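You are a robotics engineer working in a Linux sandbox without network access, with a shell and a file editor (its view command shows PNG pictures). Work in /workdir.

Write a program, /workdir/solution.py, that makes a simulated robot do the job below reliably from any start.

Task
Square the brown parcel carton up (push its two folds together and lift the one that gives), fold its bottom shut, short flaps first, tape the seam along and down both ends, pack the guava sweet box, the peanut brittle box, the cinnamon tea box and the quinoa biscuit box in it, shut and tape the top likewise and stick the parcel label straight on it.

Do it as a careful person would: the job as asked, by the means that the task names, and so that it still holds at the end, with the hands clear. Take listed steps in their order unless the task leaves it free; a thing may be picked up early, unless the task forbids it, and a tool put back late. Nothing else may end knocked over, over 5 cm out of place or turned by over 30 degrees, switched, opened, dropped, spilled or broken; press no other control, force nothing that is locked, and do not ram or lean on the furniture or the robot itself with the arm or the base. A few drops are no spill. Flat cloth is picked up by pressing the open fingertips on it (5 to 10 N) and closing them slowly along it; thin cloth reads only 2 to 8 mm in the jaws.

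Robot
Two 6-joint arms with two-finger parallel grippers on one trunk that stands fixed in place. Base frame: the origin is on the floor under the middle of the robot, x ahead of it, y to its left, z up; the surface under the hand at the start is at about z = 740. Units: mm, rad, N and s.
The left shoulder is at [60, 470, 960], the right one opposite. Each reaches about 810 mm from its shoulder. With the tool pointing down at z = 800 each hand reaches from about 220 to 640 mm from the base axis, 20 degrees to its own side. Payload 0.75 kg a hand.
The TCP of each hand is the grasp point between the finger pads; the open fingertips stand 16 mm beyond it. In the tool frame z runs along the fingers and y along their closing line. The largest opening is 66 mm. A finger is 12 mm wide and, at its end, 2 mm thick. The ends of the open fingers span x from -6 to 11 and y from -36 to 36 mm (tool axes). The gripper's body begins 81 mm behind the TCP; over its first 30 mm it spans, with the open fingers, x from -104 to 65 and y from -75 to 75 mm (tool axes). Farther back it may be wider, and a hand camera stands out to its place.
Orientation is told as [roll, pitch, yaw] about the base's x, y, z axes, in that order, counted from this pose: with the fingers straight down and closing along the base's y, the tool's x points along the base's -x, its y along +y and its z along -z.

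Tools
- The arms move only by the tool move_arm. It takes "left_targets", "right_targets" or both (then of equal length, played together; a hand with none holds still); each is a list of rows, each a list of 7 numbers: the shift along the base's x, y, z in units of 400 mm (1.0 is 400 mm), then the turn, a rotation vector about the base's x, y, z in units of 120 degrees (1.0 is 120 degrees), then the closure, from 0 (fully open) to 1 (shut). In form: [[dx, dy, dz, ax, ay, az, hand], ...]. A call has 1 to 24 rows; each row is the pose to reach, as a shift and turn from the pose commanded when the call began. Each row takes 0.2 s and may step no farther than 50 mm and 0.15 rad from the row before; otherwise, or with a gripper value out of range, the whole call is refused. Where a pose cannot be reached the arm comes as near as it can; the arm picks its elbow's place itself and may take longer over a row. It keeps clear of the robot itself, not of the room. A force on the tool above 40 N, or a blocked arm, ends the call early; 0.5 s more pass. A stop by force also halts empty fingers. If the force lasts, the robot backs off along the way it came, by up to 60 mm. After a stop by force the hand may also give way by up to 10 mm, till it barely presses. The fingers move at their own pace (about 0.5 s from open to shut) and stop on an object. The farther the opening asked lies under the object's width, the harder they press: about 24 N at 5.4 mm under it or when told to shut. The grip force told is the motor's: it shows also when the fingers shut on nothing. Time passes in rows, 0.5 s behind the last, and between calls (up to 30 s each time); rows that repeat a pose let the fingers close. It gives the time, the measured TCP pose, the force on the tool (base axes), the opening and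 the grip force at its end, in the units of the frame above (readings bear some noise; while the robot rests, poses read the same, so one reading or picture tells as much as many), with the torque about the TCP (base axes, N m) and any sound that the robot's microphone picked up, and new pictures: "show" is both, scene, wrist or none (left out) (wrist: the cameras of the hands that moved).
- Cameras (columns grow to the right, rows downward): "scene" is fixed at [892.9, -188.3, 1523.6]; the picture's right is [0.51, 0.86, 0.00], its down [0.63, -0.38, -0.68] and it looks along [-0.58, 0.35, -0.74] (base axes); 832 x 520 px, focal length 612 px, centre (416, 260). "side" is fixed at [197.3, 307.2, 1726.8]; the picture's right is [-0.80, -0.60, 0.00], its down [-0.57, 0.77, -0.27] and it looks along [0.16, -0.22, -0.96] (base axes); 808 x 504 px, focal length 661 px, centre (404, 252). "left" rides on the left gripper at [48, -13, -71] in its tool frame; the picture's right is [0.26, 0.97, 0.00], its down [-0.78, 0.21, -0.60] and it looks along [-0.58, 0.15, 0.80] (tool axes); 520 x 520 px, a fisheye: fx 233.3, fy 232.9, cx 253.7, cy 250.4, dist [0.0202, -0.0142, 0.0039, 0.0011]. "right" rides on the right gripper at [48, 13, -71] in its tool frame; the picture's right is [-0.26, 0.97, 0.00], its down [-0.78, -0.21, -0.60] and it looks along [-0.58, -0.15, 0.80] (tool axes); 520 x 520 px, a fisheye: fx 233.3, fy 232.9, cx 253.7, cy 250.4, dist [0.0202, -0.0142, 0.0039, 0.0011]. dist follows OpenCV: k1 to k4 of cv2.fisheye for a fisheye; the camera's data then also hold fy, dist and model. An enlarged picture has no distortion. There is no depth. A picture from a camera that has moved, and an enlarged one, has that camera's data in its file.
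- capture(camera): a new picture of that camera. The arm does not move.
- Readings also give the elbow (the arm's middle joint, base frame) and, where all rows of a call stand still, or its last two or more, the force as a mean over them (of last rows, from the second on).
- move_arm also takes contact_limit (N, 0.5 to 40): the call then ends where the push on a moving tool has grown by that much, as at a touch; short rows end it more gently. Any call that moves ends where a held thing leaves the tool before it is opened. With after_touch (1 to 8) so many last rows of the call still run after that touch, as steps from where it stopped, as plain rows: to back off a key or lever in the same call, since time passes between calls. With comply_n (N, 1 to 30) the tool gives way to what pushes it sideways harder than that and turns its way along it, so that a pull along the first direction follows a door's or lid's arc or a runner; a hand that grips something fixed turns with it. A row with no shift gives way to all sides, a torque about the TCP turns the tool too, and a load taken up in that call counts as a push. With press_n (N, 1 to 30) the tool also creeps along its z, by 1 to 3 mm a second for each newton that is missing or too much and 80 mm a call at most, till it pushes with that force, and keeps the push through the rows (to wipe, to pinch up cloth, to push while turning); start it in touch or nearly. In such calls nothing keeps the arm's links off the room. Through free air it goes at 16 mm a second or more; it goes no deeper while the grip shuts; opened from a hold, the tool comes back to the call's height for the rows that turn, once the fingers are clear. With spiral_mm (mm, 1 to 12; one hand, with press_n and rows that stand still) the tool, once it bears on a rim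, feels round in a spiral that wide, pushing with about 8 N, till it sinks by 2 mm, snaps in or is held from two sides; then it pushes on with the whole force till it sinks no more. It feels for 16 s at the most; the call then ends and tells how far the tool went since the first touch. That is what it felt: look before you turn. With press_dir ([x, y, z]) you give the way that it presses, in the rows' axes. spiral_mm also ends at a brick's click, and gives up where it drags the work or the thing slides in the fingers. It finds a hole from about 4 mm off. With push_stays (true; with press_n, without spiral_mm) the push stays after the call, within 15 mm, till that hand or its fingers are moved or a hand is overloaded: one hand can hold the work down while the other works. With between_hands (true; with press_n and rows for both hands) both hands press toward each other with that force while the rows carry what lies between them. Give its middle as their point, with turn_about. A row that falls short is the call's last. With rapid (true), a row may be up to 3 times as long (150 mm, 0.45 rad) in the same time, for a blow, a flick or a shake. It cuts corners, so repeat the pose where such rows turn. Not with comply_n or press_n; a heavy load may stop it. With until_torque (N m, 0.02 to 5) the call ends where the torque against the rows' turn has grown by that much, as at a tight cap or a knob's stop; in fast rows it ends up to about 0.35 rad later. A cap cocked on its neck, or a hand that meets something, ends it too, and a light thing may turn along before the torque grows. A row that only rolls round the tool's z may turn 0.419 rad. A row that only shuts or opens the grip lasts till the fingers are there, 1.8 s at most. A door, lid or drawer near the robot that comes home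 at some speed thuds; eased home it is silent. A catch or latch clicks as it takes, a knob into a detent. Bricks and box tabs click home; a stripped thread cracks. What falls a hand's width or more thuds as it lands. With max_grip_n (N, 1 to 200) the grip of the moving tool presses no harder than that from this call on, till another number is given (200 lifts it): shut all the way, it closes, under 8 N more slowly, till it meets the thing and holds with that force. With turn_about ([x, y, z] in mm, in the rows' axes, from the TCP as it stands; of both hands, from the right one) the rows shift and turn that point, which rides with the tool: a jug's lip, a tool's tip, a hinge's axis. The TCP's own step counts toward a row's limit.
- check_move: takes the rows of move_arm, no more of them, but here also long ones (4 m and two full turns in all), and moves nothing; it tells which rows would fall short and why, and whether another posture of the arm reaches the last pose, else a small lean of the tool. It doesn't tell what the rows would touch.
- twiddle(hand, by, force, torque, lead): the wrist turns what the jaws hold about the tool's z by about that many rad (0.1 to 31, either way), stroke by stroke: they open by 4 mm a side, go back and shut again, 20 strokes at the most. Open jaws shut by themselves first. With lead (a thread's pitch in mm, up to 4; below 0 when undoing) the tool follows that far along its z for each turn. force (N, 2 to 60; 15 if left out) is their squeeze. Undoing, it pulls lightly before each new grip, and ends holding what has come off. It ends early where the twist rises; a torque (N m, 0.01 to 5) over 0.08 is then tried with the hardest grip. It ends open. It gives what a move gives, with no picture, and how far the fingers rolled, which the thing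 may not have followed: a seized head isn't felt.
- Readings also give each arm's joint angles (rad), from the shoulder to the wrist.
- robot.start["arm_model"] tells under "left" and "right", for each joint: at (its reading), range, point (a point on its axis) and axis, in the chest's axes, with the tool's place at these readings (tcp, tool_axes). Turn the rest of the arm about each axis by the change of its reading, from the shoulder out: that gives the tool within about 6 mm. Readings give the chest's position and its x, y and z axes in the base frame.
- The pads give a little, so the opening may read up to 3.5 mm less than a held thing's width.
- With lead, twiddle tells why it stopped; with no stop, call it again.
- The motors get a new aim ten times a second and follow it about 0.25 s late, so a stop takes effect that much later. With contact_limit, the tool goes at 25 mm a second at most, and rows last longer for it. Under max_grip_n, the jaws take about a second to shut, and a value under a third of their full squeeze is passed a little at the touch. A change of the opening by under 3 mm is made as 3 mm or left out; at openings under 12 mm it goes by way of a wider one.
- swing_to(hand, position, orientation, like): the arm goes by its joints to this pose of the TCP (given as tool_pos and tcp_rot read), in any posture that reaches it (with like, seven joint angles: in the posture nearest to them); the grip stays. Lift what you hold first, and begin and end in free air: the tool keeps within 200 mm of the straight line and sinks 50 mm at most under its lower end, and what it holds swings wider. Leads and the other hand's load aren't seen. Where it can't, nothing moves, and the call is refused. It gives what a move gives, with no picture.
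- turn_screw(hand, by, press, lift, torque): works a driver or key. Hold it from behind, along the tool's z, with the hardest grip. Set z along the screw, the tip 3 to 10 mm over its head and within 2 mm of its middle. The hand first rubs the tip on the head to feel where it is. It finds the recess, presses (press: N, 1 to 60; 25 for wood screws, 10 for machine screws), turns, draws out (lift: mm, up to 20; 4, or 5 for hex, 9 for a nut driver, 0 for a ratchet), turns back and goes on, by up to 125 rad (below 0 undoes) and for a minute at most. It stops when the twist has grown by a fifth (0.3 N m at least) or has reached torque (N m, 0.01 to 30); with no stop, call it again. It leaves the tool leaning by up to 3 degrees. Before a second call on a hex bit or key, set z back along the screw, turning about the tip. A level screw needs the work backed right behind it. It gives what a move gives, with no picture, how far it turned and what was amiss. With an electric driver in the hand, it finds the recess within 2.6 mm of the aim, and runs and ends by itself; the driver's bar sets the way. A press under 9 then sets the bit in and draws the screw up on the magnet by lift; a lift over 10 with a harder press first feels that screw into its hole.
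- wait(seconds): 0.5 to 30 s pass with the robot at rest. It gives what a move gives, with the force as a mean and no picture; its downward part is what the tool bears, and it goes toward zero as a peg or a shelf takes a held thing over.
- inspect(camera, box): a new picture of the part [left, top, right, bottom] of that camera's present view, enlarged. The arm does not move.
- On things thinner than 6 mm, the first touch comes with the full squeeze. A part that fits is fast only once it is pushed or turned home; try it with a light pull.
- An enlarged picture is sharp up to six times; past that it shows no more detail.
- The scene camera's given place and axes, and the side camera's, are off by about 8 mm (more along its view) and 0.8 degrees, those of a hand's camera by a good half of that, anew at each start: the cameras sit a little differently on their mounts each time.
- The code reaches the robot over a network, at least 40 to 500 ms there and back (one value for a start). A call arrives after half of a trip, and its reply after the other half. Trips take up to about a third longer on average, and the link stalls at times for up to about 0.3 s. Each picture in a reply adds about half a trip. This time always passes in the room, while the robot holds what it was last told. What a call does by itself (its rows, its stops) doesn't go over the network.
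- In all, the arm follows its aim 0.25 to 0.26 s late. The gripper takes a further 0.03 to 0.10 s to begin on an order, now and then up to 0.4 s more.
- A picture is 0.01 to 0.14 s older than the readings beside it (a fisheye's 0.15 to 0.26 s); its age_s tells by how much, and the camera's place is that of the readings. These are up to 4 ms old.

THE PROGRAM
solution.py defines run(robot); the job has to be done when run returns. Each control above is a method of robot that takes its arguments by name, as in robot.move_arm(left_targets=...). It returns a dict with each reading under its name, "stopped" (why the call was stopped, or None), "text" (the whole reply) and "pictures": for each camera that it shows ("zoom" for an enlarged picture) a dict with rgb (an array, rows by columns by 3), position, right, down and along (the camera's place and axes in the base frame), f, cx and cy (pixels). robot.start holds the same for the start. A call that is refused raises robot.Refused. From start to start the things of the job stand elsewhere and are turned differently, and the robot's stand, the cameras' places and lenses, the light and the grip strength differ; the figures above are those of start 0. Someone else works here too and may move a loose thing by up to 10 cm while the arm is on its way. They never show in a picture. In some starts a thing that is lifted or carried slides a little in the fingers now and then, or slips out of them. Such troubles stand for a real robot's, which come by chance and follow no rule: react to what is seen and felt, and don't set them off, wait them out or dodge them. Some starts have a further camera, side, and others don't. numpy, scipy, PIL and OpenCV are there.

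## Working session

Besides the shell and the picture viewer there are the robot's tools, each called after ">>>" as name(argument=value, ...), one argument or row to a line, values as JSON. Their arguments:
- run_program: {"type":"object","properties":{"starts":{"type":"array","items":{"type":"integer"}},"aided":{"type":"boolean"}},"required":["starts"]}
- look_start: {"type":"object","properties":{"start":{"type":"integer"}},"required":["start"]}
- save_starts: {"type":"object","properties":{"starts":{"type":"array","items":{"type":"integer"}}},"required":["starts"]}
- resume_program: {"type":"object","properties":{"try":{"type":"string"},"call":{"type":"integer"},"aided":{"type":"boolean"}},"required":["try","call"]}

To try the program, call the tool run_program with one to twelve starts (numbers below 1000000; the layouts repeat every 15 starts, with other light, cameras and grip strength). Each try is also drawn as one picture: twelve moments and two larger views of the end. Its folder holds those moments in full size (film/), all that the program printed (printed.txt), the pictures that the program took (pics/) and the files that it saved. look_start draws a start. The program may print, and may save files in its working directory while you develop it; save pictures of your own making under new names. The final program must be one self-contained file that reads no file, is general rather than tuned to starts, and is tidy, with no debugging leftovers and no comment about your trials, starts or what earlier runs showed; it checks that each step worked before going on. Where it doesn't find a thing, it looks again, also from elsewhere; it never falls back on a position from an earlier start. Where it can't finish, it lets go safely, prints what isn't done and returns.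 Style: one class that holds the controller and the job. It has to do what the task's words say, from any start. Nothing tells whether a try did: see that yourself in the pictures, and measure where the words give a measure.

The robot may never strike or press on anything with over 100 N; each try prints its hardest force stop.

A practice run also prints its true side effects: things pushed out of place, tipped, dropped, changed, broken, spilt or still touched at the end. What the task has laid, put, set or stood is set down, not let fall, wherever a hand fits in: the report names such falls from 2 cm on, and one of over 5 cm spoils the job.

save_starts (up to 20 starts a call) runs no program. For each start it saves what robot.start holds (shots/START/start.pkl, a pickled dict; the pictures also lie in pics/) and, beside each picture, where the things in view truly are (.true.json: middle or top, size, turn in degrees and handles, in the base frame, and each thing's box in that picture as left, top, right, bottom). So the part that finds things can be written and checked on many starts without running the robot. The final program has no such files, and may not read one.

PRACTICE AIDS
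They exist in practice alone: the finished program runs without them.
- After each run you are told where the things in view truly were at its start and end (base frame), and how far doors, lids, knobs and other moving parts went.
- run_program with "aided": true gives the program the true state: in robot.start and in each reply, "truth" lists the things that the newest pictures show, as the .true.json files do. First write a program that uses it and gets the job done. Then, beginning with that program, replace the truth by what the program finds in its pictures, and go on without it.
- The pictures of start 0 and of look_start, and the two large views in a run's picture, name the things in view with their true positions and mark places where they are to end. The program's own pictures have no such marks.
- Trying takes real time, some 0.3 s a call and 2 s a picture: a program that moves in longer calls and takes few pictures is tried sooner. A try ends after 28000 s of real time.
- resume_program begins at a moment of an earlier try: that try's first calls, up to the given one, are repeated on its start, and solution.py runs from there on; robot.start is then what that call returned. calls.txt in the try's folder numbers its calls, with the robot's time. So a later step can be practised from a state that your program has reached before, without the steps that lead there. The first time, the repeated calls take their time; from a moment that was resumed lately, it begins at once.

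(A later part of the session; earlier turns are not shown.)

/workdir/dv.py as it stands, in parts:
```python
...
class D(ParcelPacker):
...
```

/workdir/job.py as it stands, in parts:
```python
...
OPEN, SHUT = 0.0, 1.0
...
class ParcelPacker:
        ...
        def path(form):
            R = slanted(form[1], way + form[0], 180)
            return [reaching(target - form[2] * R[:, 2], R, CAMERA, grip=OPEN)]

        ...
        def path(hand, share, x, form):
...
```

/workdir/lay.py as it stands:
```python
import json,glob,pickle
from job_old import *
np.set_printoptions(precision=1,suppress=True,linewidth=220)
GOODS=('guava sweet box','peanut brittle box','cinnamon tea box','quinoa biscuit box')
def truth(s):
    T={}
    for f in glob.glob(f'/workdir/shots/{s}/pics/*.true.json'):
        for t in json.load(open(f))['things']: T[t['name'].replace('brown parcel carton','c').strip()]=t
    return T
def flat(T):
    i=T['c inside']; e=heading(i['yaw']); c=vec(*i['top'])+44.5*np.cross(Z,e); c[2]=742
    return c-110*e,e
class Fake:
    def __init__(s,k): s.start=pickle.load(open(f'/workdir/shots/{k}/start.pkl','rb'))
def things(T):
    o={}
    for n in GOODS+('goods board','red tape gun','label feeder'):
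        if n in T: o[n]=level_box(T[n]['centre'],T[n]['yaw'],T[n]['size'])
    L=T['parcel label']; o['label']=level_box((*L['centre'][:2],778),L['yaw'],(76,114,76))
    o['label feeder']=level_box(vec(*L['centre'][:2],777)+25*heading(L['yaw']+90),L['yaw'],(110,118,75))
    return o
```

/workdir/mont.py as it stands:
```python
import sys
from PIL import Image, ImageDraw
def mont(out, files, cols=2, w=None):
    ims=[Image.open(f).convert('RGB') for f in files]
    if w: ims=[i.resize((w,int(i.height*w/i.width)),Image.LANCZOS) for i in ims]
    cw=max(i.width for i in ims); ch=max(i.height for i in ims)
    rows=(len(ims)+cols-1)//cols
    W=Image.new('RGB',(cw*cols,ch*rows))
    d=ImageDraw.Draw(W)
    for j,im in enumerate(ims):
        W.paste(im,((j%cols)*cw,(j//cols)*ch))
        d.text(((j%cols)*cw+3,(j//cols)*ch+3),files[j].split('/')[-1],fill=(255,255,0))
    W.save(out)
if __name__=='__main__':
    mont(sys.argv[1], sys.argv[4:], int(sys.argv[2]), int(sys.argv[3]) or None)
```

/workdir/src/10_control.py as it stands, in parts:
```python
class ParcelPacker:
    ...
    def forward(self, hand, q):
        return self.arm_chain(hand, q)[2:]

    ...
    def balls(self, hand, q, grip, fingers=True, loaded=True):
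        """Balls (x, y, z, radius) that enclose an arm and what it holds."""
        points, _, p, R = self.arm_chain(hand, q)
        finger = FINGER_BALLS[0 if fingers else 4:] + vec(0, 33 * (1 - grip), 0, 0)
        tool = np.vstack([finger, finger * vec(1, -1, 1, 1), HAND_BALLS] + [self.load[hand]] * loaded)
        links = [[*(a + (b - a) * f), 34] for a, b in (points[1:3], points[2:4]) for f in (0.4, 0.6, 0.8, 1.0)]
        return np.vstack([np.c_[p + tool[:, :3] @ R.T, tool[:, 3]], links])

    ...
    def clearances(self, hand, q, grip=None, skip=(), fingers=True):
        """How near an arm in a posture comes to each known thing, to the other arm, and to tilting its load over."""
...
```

```bash
cd /workdir; cat > jl.py <<'E'
import pickle,sys
sys.path.insert(0,'/workdir')
from dv import *
import lay
def jl(run):
    f=open(f'runs/{run}/jl.pkl','rb')
    while 1:
        try: yield pickle.load(f)
        except EOFError: return
def load(run,n):
    v,png,st,T=pickle.load(open(f'runs/{run}/view{n:04d}.pkl','rb'))
    d=D.__new__(D); d.__dict__.update(st); d.T=T; v['rgb']=cv2.imdecode(png,1)[...,::-1].copy()
    return d,v
E
python3 - <<'E'
from jl import *
np.set_printoptions(precision=2)
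print(open('runs/075_start17/log.txt').read().split('\n')[3])
d,v=load('075_start17',535)
for r in jl('075_start17'):
    if r[0]==536:
        for q in (r[2],r[9][-1]):
            p,R=d.forward('right',q); print(p,R[:,2],R[:,0],{k:round(x) for k,x in d.clearances('right',q,OPEN).items()})
print(d.things['label'])
print([(k,t.get('centre'),t.get('size')) for k,t in d.T.items() if 'label' in k])
d,v=load('075_start20',63)
for r in jl('075_start20'):
    if r[0]==70 and r[1]=='right':
        q=r[6]; p,R=d.forward('right',q); print(p,R[:,2],R[:,0],{k:round(x) for k,x in d.clearances('right',q,SHUT).items()}); print(d.balls('right',q,SHUT)[[21,22,23,24,25,29,31,33]].round())
for r in jl('075_start25'):
    if r[0] in (299,300,301,324,325,326) and r[1]=='left': print(r[0],r[8],r[2],r[6]-r[2])
E
grep -h "carry 1439" runs/075_start2[2-7]/moves.txt | cut -c1-120 | awk '{print $1,$6,$7,$8,$9,$10,$11,$12,$13,$14}' | head -30; ls runs/075_start20/film | head -20
```

```text
  30   surv label 0 [536.  -26.5  -1. ] moved [ 96.  -26.5  -1. ] err [0.  1.5 0. ] q86 s77 
[439.89 -70.84 815.22] [-0.    0.48 -0.88] [-0.   -0.88 -0.48] {'table': 58, 'stand': 174, 'background': 144, 'carton': 238, 'label': 1, 'cinnamon tea box': 12, 'quinoa biscuit box': 47, 'board': 49, 'gun': 573, 'shoulder': 330, 'left': 418}
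[439.6  -70.01 783.13] [ 0.    0.47 -0.88] [-0.01 -0.88 -0.47] {'table': 26, 'stand': 168, 'background': 144, 'carton': 232, 'label': 1, 'cinnamon tea box': 4, 'quinoa biscuit box': 23, 'board': 17, 'gun': 562, 'shoulder': 331, 'left': 429}
[Box(centre=array([536. , -26.5, 777.5]), axes=array([[ 1.  ,  0.02,  0.  ],
       [-0.02,  1.  ,  0.  ],
       [ 0.  ,  0.  ,  1.  ]]), half=array([57. , 38. , 37.5])), Box(centre=array([562.  , -26.95, 777.5 ]), axes=array([[ 1.  ,  0.02,  0.  ],
       [-0.02,  1.  ,  0.  ],
       [ 0.  ,  0.  ,  1.  ]]), half=array([59. , 55. , 37.5]))]
[('parcel label', [536.0, -28.0, 815.0], [76.0, 114.0, 0.0]), ('label feeder', [562.0, -28.0, 777.0], [110.0, 118.0, 75.0])]
[301.57 123.14 762.07] [ 0.48  0.23 -0.85] [-0.46  0.89 -0.02] {'table': 6, 'stand': 12, 'background': 315, 'carton': 6, 'gun': 457, 'label': 168, 'guava sweet box': 137, 'peanut brittle box': 118, 'cinnamon tea box': 95, 'quinoa biscuit box': 60, 'board': 53, 'shoulder': 398, 'left': 357}
[[ 228.   88.  894.   34.]
 [ 206.   78.  932.   34.]
 [ 243.  150.  825.   18.]
 [ 263.   55.  869.   20.]
 [ 280.   22.  870.   32.]
 [ 137. -190. 1048.   34.]
 [ 179.  -29.  978.   34.]
 [ 206.   78.  932.   34.]]
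299 travel [ 0.41 -0.01  1.87  2.84 -0.99  1.95] [ 0.    0.    0.01  0.   -0.01  0.  ]
300 carry [ 0.4   0.37  2.09  2.51 -0.43  2.36] [-0.   -0.04 -0.02  0.01  0.01  0.01]
301 carry [ 0.4   0.35  2.07  2.45 -0.39  2.44] [0. 0. 0. 0. 0. 0.]
324 travel [ 0.69  0.17  1.74  2.23 -0.6   2.49] [ 0.    0.01  0.01 -0.01 -0.    0.01]
325 travel [ 0.41 -0.01  1.87  2.84 -0.99  1.95] [-0.    0.01 -0.    0.   -0.    0.  ]
326 carry [ 0.4   0.37  2.09  2.51 -0.43  2.36] [ 0.   -0.01  0.    0.   -0.    0.  ]
387 [ 5.4 -262.2 -72.5] lag [-1.7 -1.2 -0.3] F
425 [ 40.8 38.3 -53.6] lag [ 5. -0.7 3.
441 [ 6.8 -256.7 -70. ] lag [1.3 3.4 5.2]
462 [ 35. -39.8 -60.4] lag [ 0.6 -0.8 0.
479 [ 8.2 -260.6 -65.7] lag [0.7 3.2 4.5] F
500 [-34.2 39.5 -54. ] lag [0.8 0.6 0.9] F
530 [-34. -39.7 -61.5] lag [ 0.1 -0.8 -2. ]
478 [ 5.6 -260.8 -72. ] lag [ 0.3 -0.4
499 [ 35.3 38.3 -55.4] lag [-0.5 -0.6 1.4] F
515 [ 5.4 -261.8 -76.4] lag [-0. -0.6 -1.2] F
536 [ 34.3 -38.5 -61.1] lag [-0.1 0.4 -0.7] F
552 [ 6. -262. -70.3] lag [-0.3 0.5 -0.1] F
573 [-34.9 40.2 -54.7] lag [0. 1.2 0.2] F [
589 [ 8.5 -262.5 -74.5] lag [-0.3 -1. -0.3] F
610 [-33.1 -38.9 -58.5] lag [0.8 0.1 1. ] F
300 [ 51.5 34.9 -35.4] lag [15. -3.8 21.2] F
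326 [ 35.7 37.4 -53.9] lag [-0.1 -1.5 2.8] F
344 [ -0.8 -241.3 -75.8] lag [-1.5 -1.3 -0.5] F
365 [ 33.7 -37.8 -60.7] lag [-0.8 1.1 -0.3] F
380 [ -9. -260.1 -72.2] lag [-0.7 -2.2 -0.4] F
400 [-35.3 39.2 -57.7] lag [-0.3 0.3 -2.8] F [1.6
416 [ -10.4 -248.4 -75.9] lag [-1.5 -1.1 -1.6] F
437 [-34.4 -40.7 -57. ] lag [-0.3 -1.7 2.5] F
307 [ 37.8 37.1 -55.9] lag [ 2. -1.8 0.8]
325 [ 2.5 -240.2 -75.7] lag [-0.3 -0.6 -0.4] F
346 [ 34.1 -37.7 -60.6] lag [-0.3 1.2 -0.2] F
362 [ 9.7 -256.4 -70.2] lag [-0.2 -0.9 -0.6] F
383 [-33.2 38.9 -53.4] lag [1.7 0. 1.5] F [1.6
399 [ 12.2 -241. -75.6] lag [-0.7 -1.6 -1.3] F
421 [-34.6 -39.2 -59.4] lag [-0.4 -0.3 0.1] F [
00_0s.png
01_30s.png
02_72s.png
03_103s.png
04_134s.png
05_159s.png
06_200s.png
07_239s.png
08_301s.png
09_379s.png
10_445s.png
11_534s.png
```

```bash
cd /workdir; grep -n "^ *\(6[5-9]\|7[0-9]\|8[0-9]\)\b" runs/075_start20/calls.txt | cut -c1-60 | head -14; sed -n '/TROUBLE/,$p' runs/075_start20/log.txt | cut -c1-150 | head -14; python3 mont.py v/m.png 3 520 runs/075_start20/film/0{2,3,4,5,6,7}_*.png; sed -n '/== 1/,$p' runs/075_start24/log.txt | cut -c1-140 | grep -v "loca\|conf" | head -20; grep -h "feel_table\|settle\|push_folds\|both" runs/075_start24/moves.txt | cut -c1-190 | head -18
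```

```text
65:65 142.9 s move_arm
66:66 144.7 s move_arm
67:67 146.1 s move_arm
68:68 148.7 s move_arm
69:69 150.5 s move_arm
70:70 154.2 s move_arm
71:71 156.1 s move_arm
72:72 158.7 s move_arm
73:73 162.9 s move_arm
74:74 165.3 s move_arm
75:75 168.5 s move_arm
76:76 170.6 s move_arm
77:77 173.0 s move_arm
78:78 175.0 s move_arm
  71 TROUBLE a move was cut short (stopped in row 7 (right hand): the force on the tool passed its limit at 40 N (the readings are from after the stop
  86   loca carton 0 [416.6 297.2 -33.5] moved [ 4.5  0.5 -0.5] err [-0.4  1.1  0.1] q69 s98 wall 6/6 b:0,-0,0,-1 t:?,-0,?,0
  86   folds [416.6 297.2 -33.5] 2 (30, 0)
  91   conf carton 0 [418.8 292.2 -33.1] moved [ 2.2 -5.   0.4] err [ 1.9 -3.9  0.4] q56 s97 wall 6/6 b:0,-0,0,-1 t:0,-0,?,0
 110   loca carton 1 [361.9 259.6 -21.5] moved [-37.5 -11.8  12. ] err [-11.6   0.3  -0.1] q68 s96 wall 15/15 b:1,0,0,0 t:0,?,1,?
 110   folds [361.9 259.6 -21.5] 20 (0, -30)
 115   conf carton 0 [353.2 265.1 -21.5] moved [-8.8  5.5  0. ] err [-20.3   5.9  -0.1] q62 s98 wall 15/15 b:1,0,?,0 t:0,0,?,0
 131   loca carton 1 [342.6 143.6 -15.2] moved [ -8.  -87.2   6.2] err [-2.4 -4.4 -0.1] q82 s99 wall 20/20 b:1,0,0,0 t:1,?,0,?
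 131   folds [342.6 143.6 -15.2] 20 (0, 30)
 135   conf carton 0 [335.6 147.1 -15.1] moved [-7.   3.5  0.1] err [-9.4 -0.9 -0. ] q58 s98 wall 20/20 b:1,0,?,0 t:1,0,?,?
 152   loca carton 3 [197.2 145.6 -71.4] moved [-137.2   32.   -56.1] err [  6.6  22.6 -10. ] q52 s96 wall 11/? b:0,1,0,-0 t:0,0,0,0
 152   folds [197.2 145.6 -71.4] 55 (0, 0)
 157   conf carton None [197.2 145.6 -71.4] moved [0. 0. 0.] err [  3.2  21.9 -12.9] q30 s91 wall 11/11 b:0,?,0,-0 t:0,0,0,0
 158 TROUBLE the right hand has come down on something [('square', 985), ('push_folds', 87), ('push_folds', 1048)]
  32 == 1 square the carton t=54/117
  36   slide [471.8 185.8   3.9] [443. 190.  -5.]
  49   slide [448.2 188.5  -5.1] [443. 190.  -5.]
  60   slide [444.  189.5  -4.2] [443. 190.  -5.]
  71   slide [444.5 190.   -4. ] [443. 190.  -5.]
  82   folds [445.8 190.5  -4.9] 2 (30, 0)
  95 TROUBLE the folds do not give [('square', 985), ('push_folds', 87), ('push_folds', 1056)]
 108   slide [443.8 134.8  -3.5] [390. 220.   5.]
 120   slide [390.5 216.    3.9] [443. 190.  -5.]
 132   folds [442.8 188.   -5. ] 2 (30, 0)
 147 TROUBLE the folds do not give [('square', 985), ('push_folds', 87), ('push_folds', 1056)]
 162   slide [443.5 147.5  -4.8] [390. 220.   5.]
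 174   slide [413.  188.2   4.5] [443. 190.  -5.]
 185   slide [440.8 190.8  -3.5] [443. 190.  -5.]
 196   folds [446.  189.   -5.5] 2 (30, 0)
 208 TROUBLE the folds do not give [('square', 985), ('push_folds', 87), ('push_folds', 1056)]
 220   slide [446.8 149.5  -4.5] [390. 220.   5.]
 228 FAILED square the carton the folds do not give
 236 END stage 1 t=607
87 feel_table 675 | r [  -1.  -192.7    8.4] lag [-1.2  7.1  7.6] F [-2.   0.9 10.3] w 0.0 
88 feel_table 678 | r [  -1.3 -202.2   25.1] lag [-1.2 -2.2 -4. ] F [ 2.2  3.7 -4.6] w 0.0 
89 settle 666 | r [   0.9 -192.9   11.1] lag [0.9 0.  2. ] F [-4.  -3.7  1.4] w 0.0 
90 settle 666 | r [   1.5 -192.4    9.4] lag [1.4 0.5 0.3] F [-1.1 -0.9  2.1] w 0.0 
91 push_folds 1049 | l [  0.  195.7   8.6] lag [0.1 0.3 0.1] F [-2.2 -1.   3.1] w 0.0 
92 push_folds 1050 | l [  2.6 184.1   0.7] lag [2.5 4.7 0.2] F [1.7 1.6 1.3] w 0.0 
93 both 1041 | l [  0.6 183.4   1.1] lag [0.6 1.  0.6] F [-0.8  7.4 -0.1] w 0.0 | r [  -0.5 -189.8    8.5] lag [-0.5  3.1 -0.6] F [ -4.5 -13.8   2.4] w 0.0 
94 both 1041 | l [ -0.1 183.    0.8] lag [-0.1  2.4  0.3] F [ 4.  13.9 -0.8] w 0.0 | r [  -2.9 -189.1   28.5] lag [-2.9  3.  -4. ] F [ 6.6 -3.9 -3.2] w 0.0 
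95 both 1041 | l [ -2.1 138.    2.3] lag [ -1.7 -14.5   1.6] F [-3.7  0.7  2.3] w 0.0 | r [ -13.1 -168.4  107.5] lag [-12.9  10.   -2.9] F [ 4.9  6.  -3.9] w 0.0 
137 feel_table 675 | r [  -1.3 -194.3    7.2] lag [-1.4  5.5  6.4] F [-3.8 -2.8 13.3] w 0.0 
138 feel_table 678 | r [  -0.7 -200.6   26. ] lag [-0.6 -0.6 -3.1] F [ 4.2  5.2 -4.3] w 0.0 
139 settle 666 | r [   2.3 -190.4   12.5] lag [2.2 2.4 3.4] F [0.  1.1 1.4] w 0.0 
140 settle 666 | r [  -1.5 -196.2    6.2] lag [-1.4 -3.1 -2.8] F [-3.8 -3.1  3.2] w 0.0 
141 settle 666 | r [  -0.3 -191.1    8.9] lag [-0.3  1.8 -0.2] F [-3.6 -3.7  1.9] w 0.0 
142 settle 666 | r [  -1.2 -193.     9.4] lag [-1.1  0.   0.3] F [-2.6 -4.   1.9] w 0.0 
143 push_folds 1049 | l [  0.2 196.   10.1] lag [0.3 0.6 1.6] F [-3.3 -0.2  2.2] w 0.0 
144 push_folds 1050 | l [  0.6 181.    1.1] lag [0.6 1.6 0.6] F [ 1.4  1.2 -0.2] w 0.0 
145 both 1041 | l [ -2.2 181.3   1.4] lag [-2.  -1.   0.8] F [-0.1  6.7 -0.5] w 0.0 | r [   0.9 -191.3    9.7] lag [0.9 1.7 0.7] F [ -5.3 -13.3   1.9] w 0.0 
```

View /workdir/v/m.png

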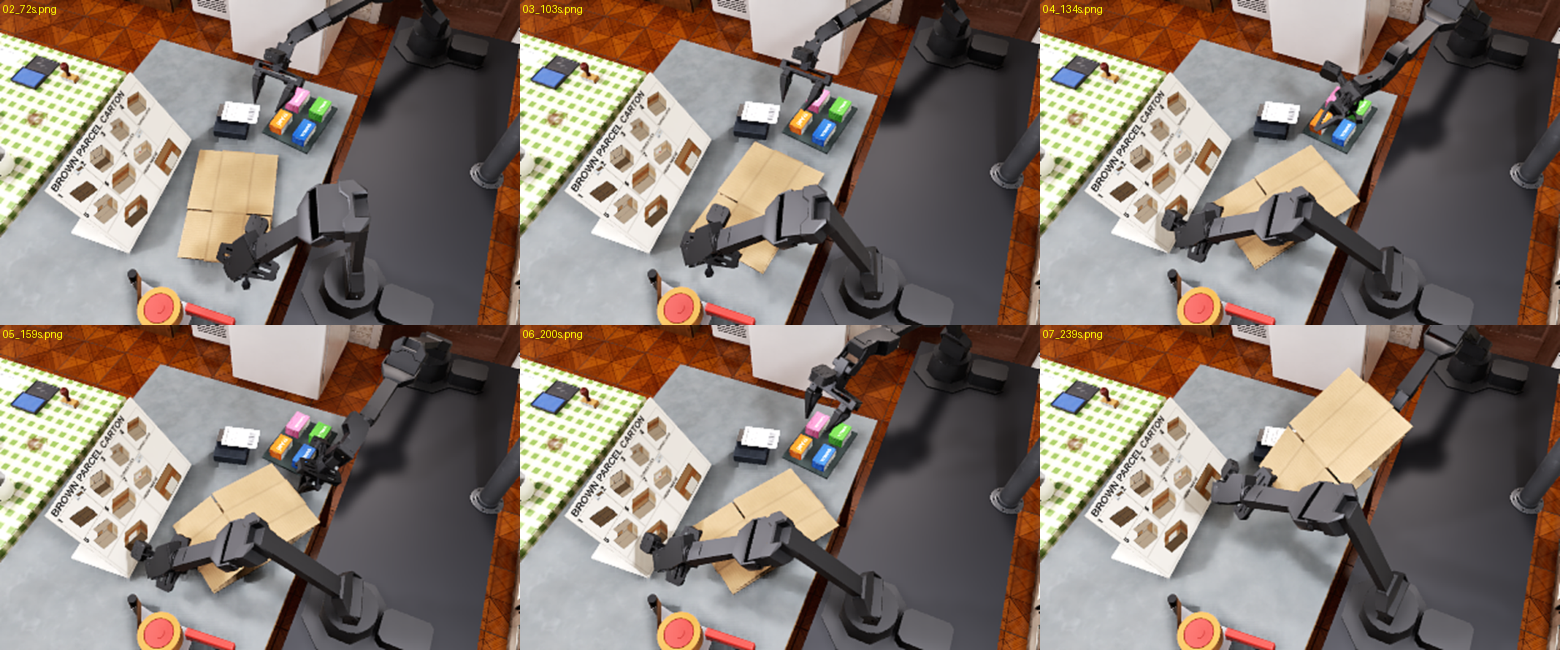

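```bash
cd /workdir && wc -l src/*.py job.py && cat src/00_head.py
```

```text
   299 src/00_head.py
   451 src/10_control.py
   159 src/15_sight.py
    40 src/20_survey.py
   313 src/30_carton.py
   128 src/40_tape.py
   171 src/50_pack.py
   105 src/60_run.py
  1666 job.py
  3332 total
"""Square, tape, pack, close and label a parcel carton with two arms.

Lengths are mm, forces N and angles rad unless a name or a docstring says degrees.
A pose is a pair (position, rotation matrix) in the base frame.
"""
import re
from collections import namedtuple
from contextlib import suppress
from itertools import product

import cv2
import numpy as np
from scipy import ndimage
from scipy.sparse import csgraph
from scipy.spatial.transform import Rotation

HANDS = ("left", "right")
X, Y, Z = np.eye(3)
DOWN = np.diag([-1.0, 1.0, -1.0])
TABLE = 740.0

# Arm: link lengths, joint ranges and the stiffness of the joint servos (N mm / rad).
UPPER_ARM = np.array([59.55, 0.0, 300.0])
UPPER_LENGTH = float(np.linalg.norm(UPPER_ARM))
STRAIGHT = float(np.arctan2(UPPER_ARM[0], UPPER_ARM[2]))
FOREARM, HAND_LENGTH, FINGERTIP = 300.0, 199.8, 16.0
JOINT_RANGE = np.array([[-3.05, 3.05], [-1.81, 1.22], [0.04, 3.10],
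                        [-3.05, 3.05], [-1.83, 2.19], [-3.05, 3.05]])
STIFFNESS = np.array([86.0, 330.0, 220.0, 48.0, 105.0, 30.0]) * 1e3
# The arm's weight, lumped at elbow, wrist and tool; the share of it that sags each joint and that
# comes back as friction; and the joints' friction without load (N mm).
WEIGHTS = np.array([8.0, 7.7, 3.7])
SAG, DRAG, FRICTION = np.array([[0, 0.9, 0.5, 0.4, 0.4, 0], [0, 0.42, 0, 0, 0, 0], [130, 1400, 1600, 100, 450, 80]])
OPEN, SHUT = 0.0, 1.0
TIP = np.array([3.0, 0.0, FINGERTIP])
# Balls that enclose a finger (beside its pad) and the rest of the hand: x, y, z in the tool frame, radius.
FINGER_BALLS = np.array([[3, 1, 13, 4], [3, 3, 5, 7], [2, 7, -8, 10], [1, 10, -20, 13], [1, 14, -33, 16],
                         [0, 18, -56, 22]], float)
HAND_BALLS = np.array([[x, y, -87, 21] for x in (-7, 7) for y in (-58, -29, 29, 58)]
                      + [[0, 0, -115, 38], [0, 0, -155, 34], [0, 0, -200, 34], [50, 0, -75, 18],
                         [-45, 0, -125, 20], [-82, 0, -125, 32]], float)

CAMERA = np.array([48.0, 0.0, -71.0])
# Poses to look from at the start: x, y, z, lean, the way it leans and the hand's turn about the upright (degrees).
TOUR = {"left": [(330, 330, 1060, 0, 0, 0), (400, 600, 930, 0, 0, 0), (330, 560, 960, 35, -70, -40),
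                 (420, 430, 930, 25, 180, -100), (470, 280, 900, 20, -60, -130), (400, 150, 920, 40, -70, -60),
                 (480, 200, 900, 30, 0, 10), (440, 380, 920, 25, 80, 80), (340, 250, 1000, 10, 180, 30)],
        "right": [(330, -260, 1040, 0, 0, 0), (350, -130, 920, 0, 0, 0), (440, -100, 930, 35, 40, 60),
                  (480, -200, 900, 20, 100, 130), (400, -280, 900, 30, 90, 90), (330, -330, 930, 20, 180, 30),
                  (450, -260, 900, 25, -40, -50), (400, -180, 900, 15, 180, -20), (330, -200, 1000, 15, 60, 40)]}

GOODS = {"guava sweet box": (80, 50, 38), "peanut brittle box": (75, 45, 35),
         "cinnamon tea box": (70, 50, 40), "quinoa biscuit box": (80, 45, 36)}
BOARD, CARTON_FLOOR = 9.0, 8.0
# How the left hand may hold a box that it packs: its lean (degrees), the end it faces and its shift from the middle.
PACKING_FORMS = ((10, 1, 12), (10, -1, 12))
# Hue and its tolerance (degrees) and least saturation; the label is white.
COLOURS = {"carton": (38, 17, 0.2), "gun": (0, 13, 0.3), "label": None,
           "guava sweet box": (324, 20, 0.17), "peanut brittle box": (34, 14, 0.45),
           "cinnamon tea box": (105, 30, 0.3), "quinoa biscuit box": (214, 20, 0.3)}

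# Carton: x runs across the seam, away from the robot, and y along it, to the left.
# A place is (x, y, degrees). STATION is where both hands reach all flaps and both ends of the seam.
STATION = np.array([415.0, 258.0, -12.0])
PACKING = np.array([430.0, 328.0, -12.0])
FLAPS = {"left": (0, 1), "right": (0, -1), "far": (1, 0), "near": (-1, 0)}
FLAP = 76.0
# How far the carton moves to the right as it opens.
DRIFT = 25.0
UPRIGHT, INVERTED = 103.0, 177.0
# Angle of a flap (degrees), how far from its crease a fingertip pushes it, and the force a long flap takes.
FLAP_ARC = ((0, 62, 2), (10, 61, 6), (20, 60, 7), (30, 58, 6), (45, 56, 5), (60, 53, 4), (75, 51, 3), (90, 49, 3))
# Angle of a long flap that is led by its corner, and the force on it across and down.
BEND_ARC = ((0, 0, 12), (10, 4, 13), (20, 5, 12), (30, 3, 11), (45, 1, 9), (60, 0, 7), (72, 0, 8))
# Where the creased flaps come to rest (degrees).
SHORT_REST, LONG_REST = 73, 50

# Tape gun: x runs from the middle of the handle toward the roller, z along the roll's axle.
GUN_GRASP, GUN_HUB, GUN_ROLLER = np.array([[36, 0, 29], [124, 28, 55], [230, -32, 29]])
GUN_BALLS = np.array([[151, 28, 29, 34], [97, 28, 29, 34], [124, 55, 29, 34], [124, 1, 29, 34], [230, -32, 41, 17],
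                      [230, -32, 17, 17], [190, -9, 29, 30]], float)
# How it hangs in the hand: the grasp's shift along x and z, and its droop and twist (degrees).
GUN_HOLD = np.array([-4.0, -2.0, 53.0, 0.0])
GUN_WEIGHT = 3.5
# The label's height on its feeder, and how far from the seam its middle is to lie.
LABEL_HEIGHT, LABEL_SPOT = 75.0, -33.0

Step = namedtuple("Step", "p R grip push joints", defaults=(None,) * 5)
Step.__doc__ = """A waypoint of one hand. None keeps the last value; push is the force that the hand is
to exert there; with joints (True or a posture) the way there is straight in joint space."""

Box = namedtuple("Box", "centre axes half")

Held = namedtuple("Held", "name width least down origin")
Held.__doc__ = """A thing in a hand: the opening it reads and under which it is gone, the way that is down
for it in the tool frame, and the waypoints it was taken by."""

Trouble = RuntimeError


def vec(*values):
    return np.array(values, float)


def unit(v):
    v = np.asarray(v, float)
    return v / np.linalg.norm(v, axis=-1, keepdims=True)


def turn(axis, degrees):
    return Rotation.from_rotvec(unit(axis) * np.radians(degrees)).as_matrix()


def rotvec(R):
    return Rotation.from_matrix(R).as_rotvec()


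def from_rotvec(v):
    return Rotation.from_rotvec(v).as_matrix()


def heading(degrees):
    return vec(np.cos(np.radians(degrees)), np.sin(np.radians(degrees)), 0.0)


def bearing(v):
    return float(np.degrees(np.arctan2(v[1], v[0])))


def wrap(degrees, period=360.0):
    return (degrees + period / 2) % period - period / 2


def leaning(toward, degrees):
    """The direction that leans from straight down toward a level direction."""
    return unit(toward) * np.sin(np.radians(degrees)) - Z * np.cos(np.radians(degrees))


def tool_axes(z, x=None, y=None):
    """The tool orientation with the fingers along z and its x or y as near as can be to the one given."""
    z = unit(z)
    if x is not None:
        x = unit(x - z * (z @ x))
        return np.stack([x, np.cross(z, x), z], 1)
    y = unit(y - z * (z @ y))
    return np.stack([np.cross(y, z), y, z], 1)


def slanted(lean, way, roll):
    """The tool orientation that leans toward a bearing; with no roll the camera is on the upper side."""
    return turn(Z, way) @ turn(Y, -lean) @ turn(Z, roll + 180) @ DOWN


def about(axis, angle):
    c, s = np.cos(angle), np.sin(angle)
    R = np.eye(3)
    i, j = (axis + 1) % 3, (axis + 2) % 3
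    R[i, i], R[i, j], R[j, i], R[j, j] = c, -s, s, c
    return R


def side_of(hand):
    return -1.0 if hand == "left" else 1.0


def within_range(q, margin=0.0):
    return q is not None and bool(np.all(q > JOINT_RANGE[:, 0] + margin) and np.all(q < JOINT_RANGE[:, 1] - margin))


def shortest_way(postures, free):
    """The shortest chain from the first posture to the second whose legs are all free; None if none is found."""
    postures, checked = np.array(postures), set()
    cost = np.linalg.norm((postures[:, None] - postures) * vec(2, 2, 1.5, 1, 1, 0.5), axis=2) + 0.2
    for _ in range(1500):
        following, chain = csgraph.dijkstra(cost, indices=1, return_predecessors=True)[1], [0]
        if following[0] < 0:
            break
        while chain[-1] != 1:
            chain.append(following[chain[-1]])
        for i, j in zip(chain, chain[1:]):
            if (i, j) not in checked and not free(postures[i], postures[j]):
                cost[i, j] = cost[j, i] = np.inf
                break
            checked.add((i, j))
        else:
            return list(postures[chain])
    return None


def reaching(point, R, spot=TIP, **more):
    """The waypoint that brings a spot of the tool frame, the fingertips unless told, to a point."""
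    return Step(point - R @ spot, R, **more)


def level_box(centre, yaw, size):
    return Box(np.asarray(centre, float), turn(Z, yaw), np.asarray(size, float) / 2)


def distance_to(boxes, points):
    """How far each of some points is from the nearest of some boxes; less than 0 inside one."""
    d = np.array([np.abs((points - box.centre) @ box.axes) - box.half for box in boxes])
    return (np.linalg.norm(np.maximum(d, 0), axis=-1) + np.minimum(d.max(-1), 0)).min(0)


def project(view, points):
    """Pixel coordinates (pixel middles at whole numbers) of points in a view."""
    d = (np.asarray(points, float) - view["p"]) @ view["R"]
    if view["dist"] is None:
        scale = 1 / np.maximum(d[..., 2], 1e-6)
    else:
        r = np.hypot(d[..., 0], d[..., 1]) + 1e-9
        angle = np.arctan2(r, d[..., 2])
        scale = angle * np.polyval([*view["dist"][::-1], 1.0], np.minimum(angle, 1.7) ** 2) / r
    return view["centre"] + view["focal"] * d[..., :2] * scale[..., None]


def camera_rays(view, pixels):
    """Unit rays through pixels, in the camera's own axes."""
    m = (np.asarray(pixels, float) - view["centre"]) / view["focal"]
    if view["dist"] is None:
        return unit(np.concatenate([m, np.ones_like(m[..., :1])], -1))
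    r = np.linalg.norm(m, axis=-1, keepdims=True) + 1e-9
    angle = r
    for _ in range(8):
        angle = r / np.polyval([*view["dist"][::-1], 1.0], angle ** 2)
    return np.concatenate([np.sin(angle) * m / r, np.cos(angle)], -1)


def placed(place, points):
    """Points of a thing's own frame, whose origin is on the table, in the base frame."""
    return vec(place[0], place[1], TABLE) + points @ about(2, np.radians(place[2])).T


def bounds(place, shape):
    """The upright box that encloses a shape and reaches down to the table."""
    low, high = shape.min((0, 1)) * vec(1, 1, 0), shape.max((0, 1))
    return level_box(placed(place, (low + high) / 2), place[2], high - low)


def sheet(corner, side, other):
    """The outline of a parallelogram. A shape is an array of such outlines."""
    f = np.linspace(0, 1, 6, endpoint=False)[:, None]
    return corner + np.vstack([f * side, side + f * other, other + (1 - f) * side, (1 - f) * other])


def block(low, high):
    low, high = vec(*low), vec(*high)
    edges = np.diag(high - low)
    return np.array([sheet(corner, sign * edges[i - 1], sign * edges[i - 2])
                     for i in range(3) for corner, sign in ((low, 1), (high, -1))])


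def tube_shape(angle, length=253.0):
    """The carton lying, with its walls at an angle (degrees); cut short, its far end is shut."""
    c, s = np.cos(np.radians(angle)), np.sin(np.radians(angle))
    corner, floor, wall, out = vec(-126.5, 110 + 75 * c, 4), -220 * Y, vec(0, -150 * c, 150 * s), vec(0, 4 * s, 4 * c)
    return np.array([sheet(corner + shift - side / 70, length * X, side * 36 / 35) for shift, side in
                     ((-4 * Z, floor), (wall + 4 * Z, floor), (out, wall), (floor - out, wall))]
                    + [sheet(corner + length * X, wall, floor)] * (length < 253))


def on_flap(flap, angle, radius, along=0.0):
    """A point of a flap's outer face, from the middle of the rim, and that face's normal."""
    out = vec(*FLAPS[flap], 0)
    c, s = np.cos(np.radians(angle)), np.sin(np.radians(angle))
    crease = out * vec(77, 112, 0) - 3.5 * abs(out[1]) * Z + along * np.abs(np.cross(Z, out))
    normal = c * out + s * Z
    return crease + radius * (c * Z - s * out) + 2 * normal, normal


def standing_shape(height, left, right, far, near):
    """The carton standing, with the angles (degrees) of its upper flaps."""
    faces = list(block((-79, -114, 0), (79, 114, height)))
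    for flap, angle in zip(FLAPS, (left, right, far, near)):
        half = 74 if flap in HANDS else 110
        corner, edge, end = (on_flap(flap, angle, *where)[0] for where in ((0, -half), (FLAP, -half), (0, half)))
        faces.append(sheet(corner + height * Z, edge - corner, end - corner))
    return np.array(faces)


def goods_shape(name, foot):
    length, width, height = GOODS[name]
    return block((-length / 2, -width / 2, foot), (length / 2, width / 2, foot + height))


def label_shape(height):
    return sheet(vec(-57, -38, height), 114 * X, 76 * Y)[None]


def gun_in_hand(hold):
    """The gun's origin and axes in the tool frame."""
    axes = turn(Y, -hold[2]) @ turn(X, 180) @ turn(Z, hold[3])
    return -axes @ (GUN_GRASP + vec(hold[0], 0, hold[1])), axes


GUN_HANDLE = block((-64, -10.5, 15), (64, 10.5, 43.5))
BULK = {"gun": [GUN_HANDLE, block((64, -26, 0), (180, 82, 58)), block((170, -45, 0), (243, 20, 58))],
        "label": [label_shape(LABEL_HEIGHT), block((-33, -55, 0), (85, 55, LABEL_HEIGHT))]}
```

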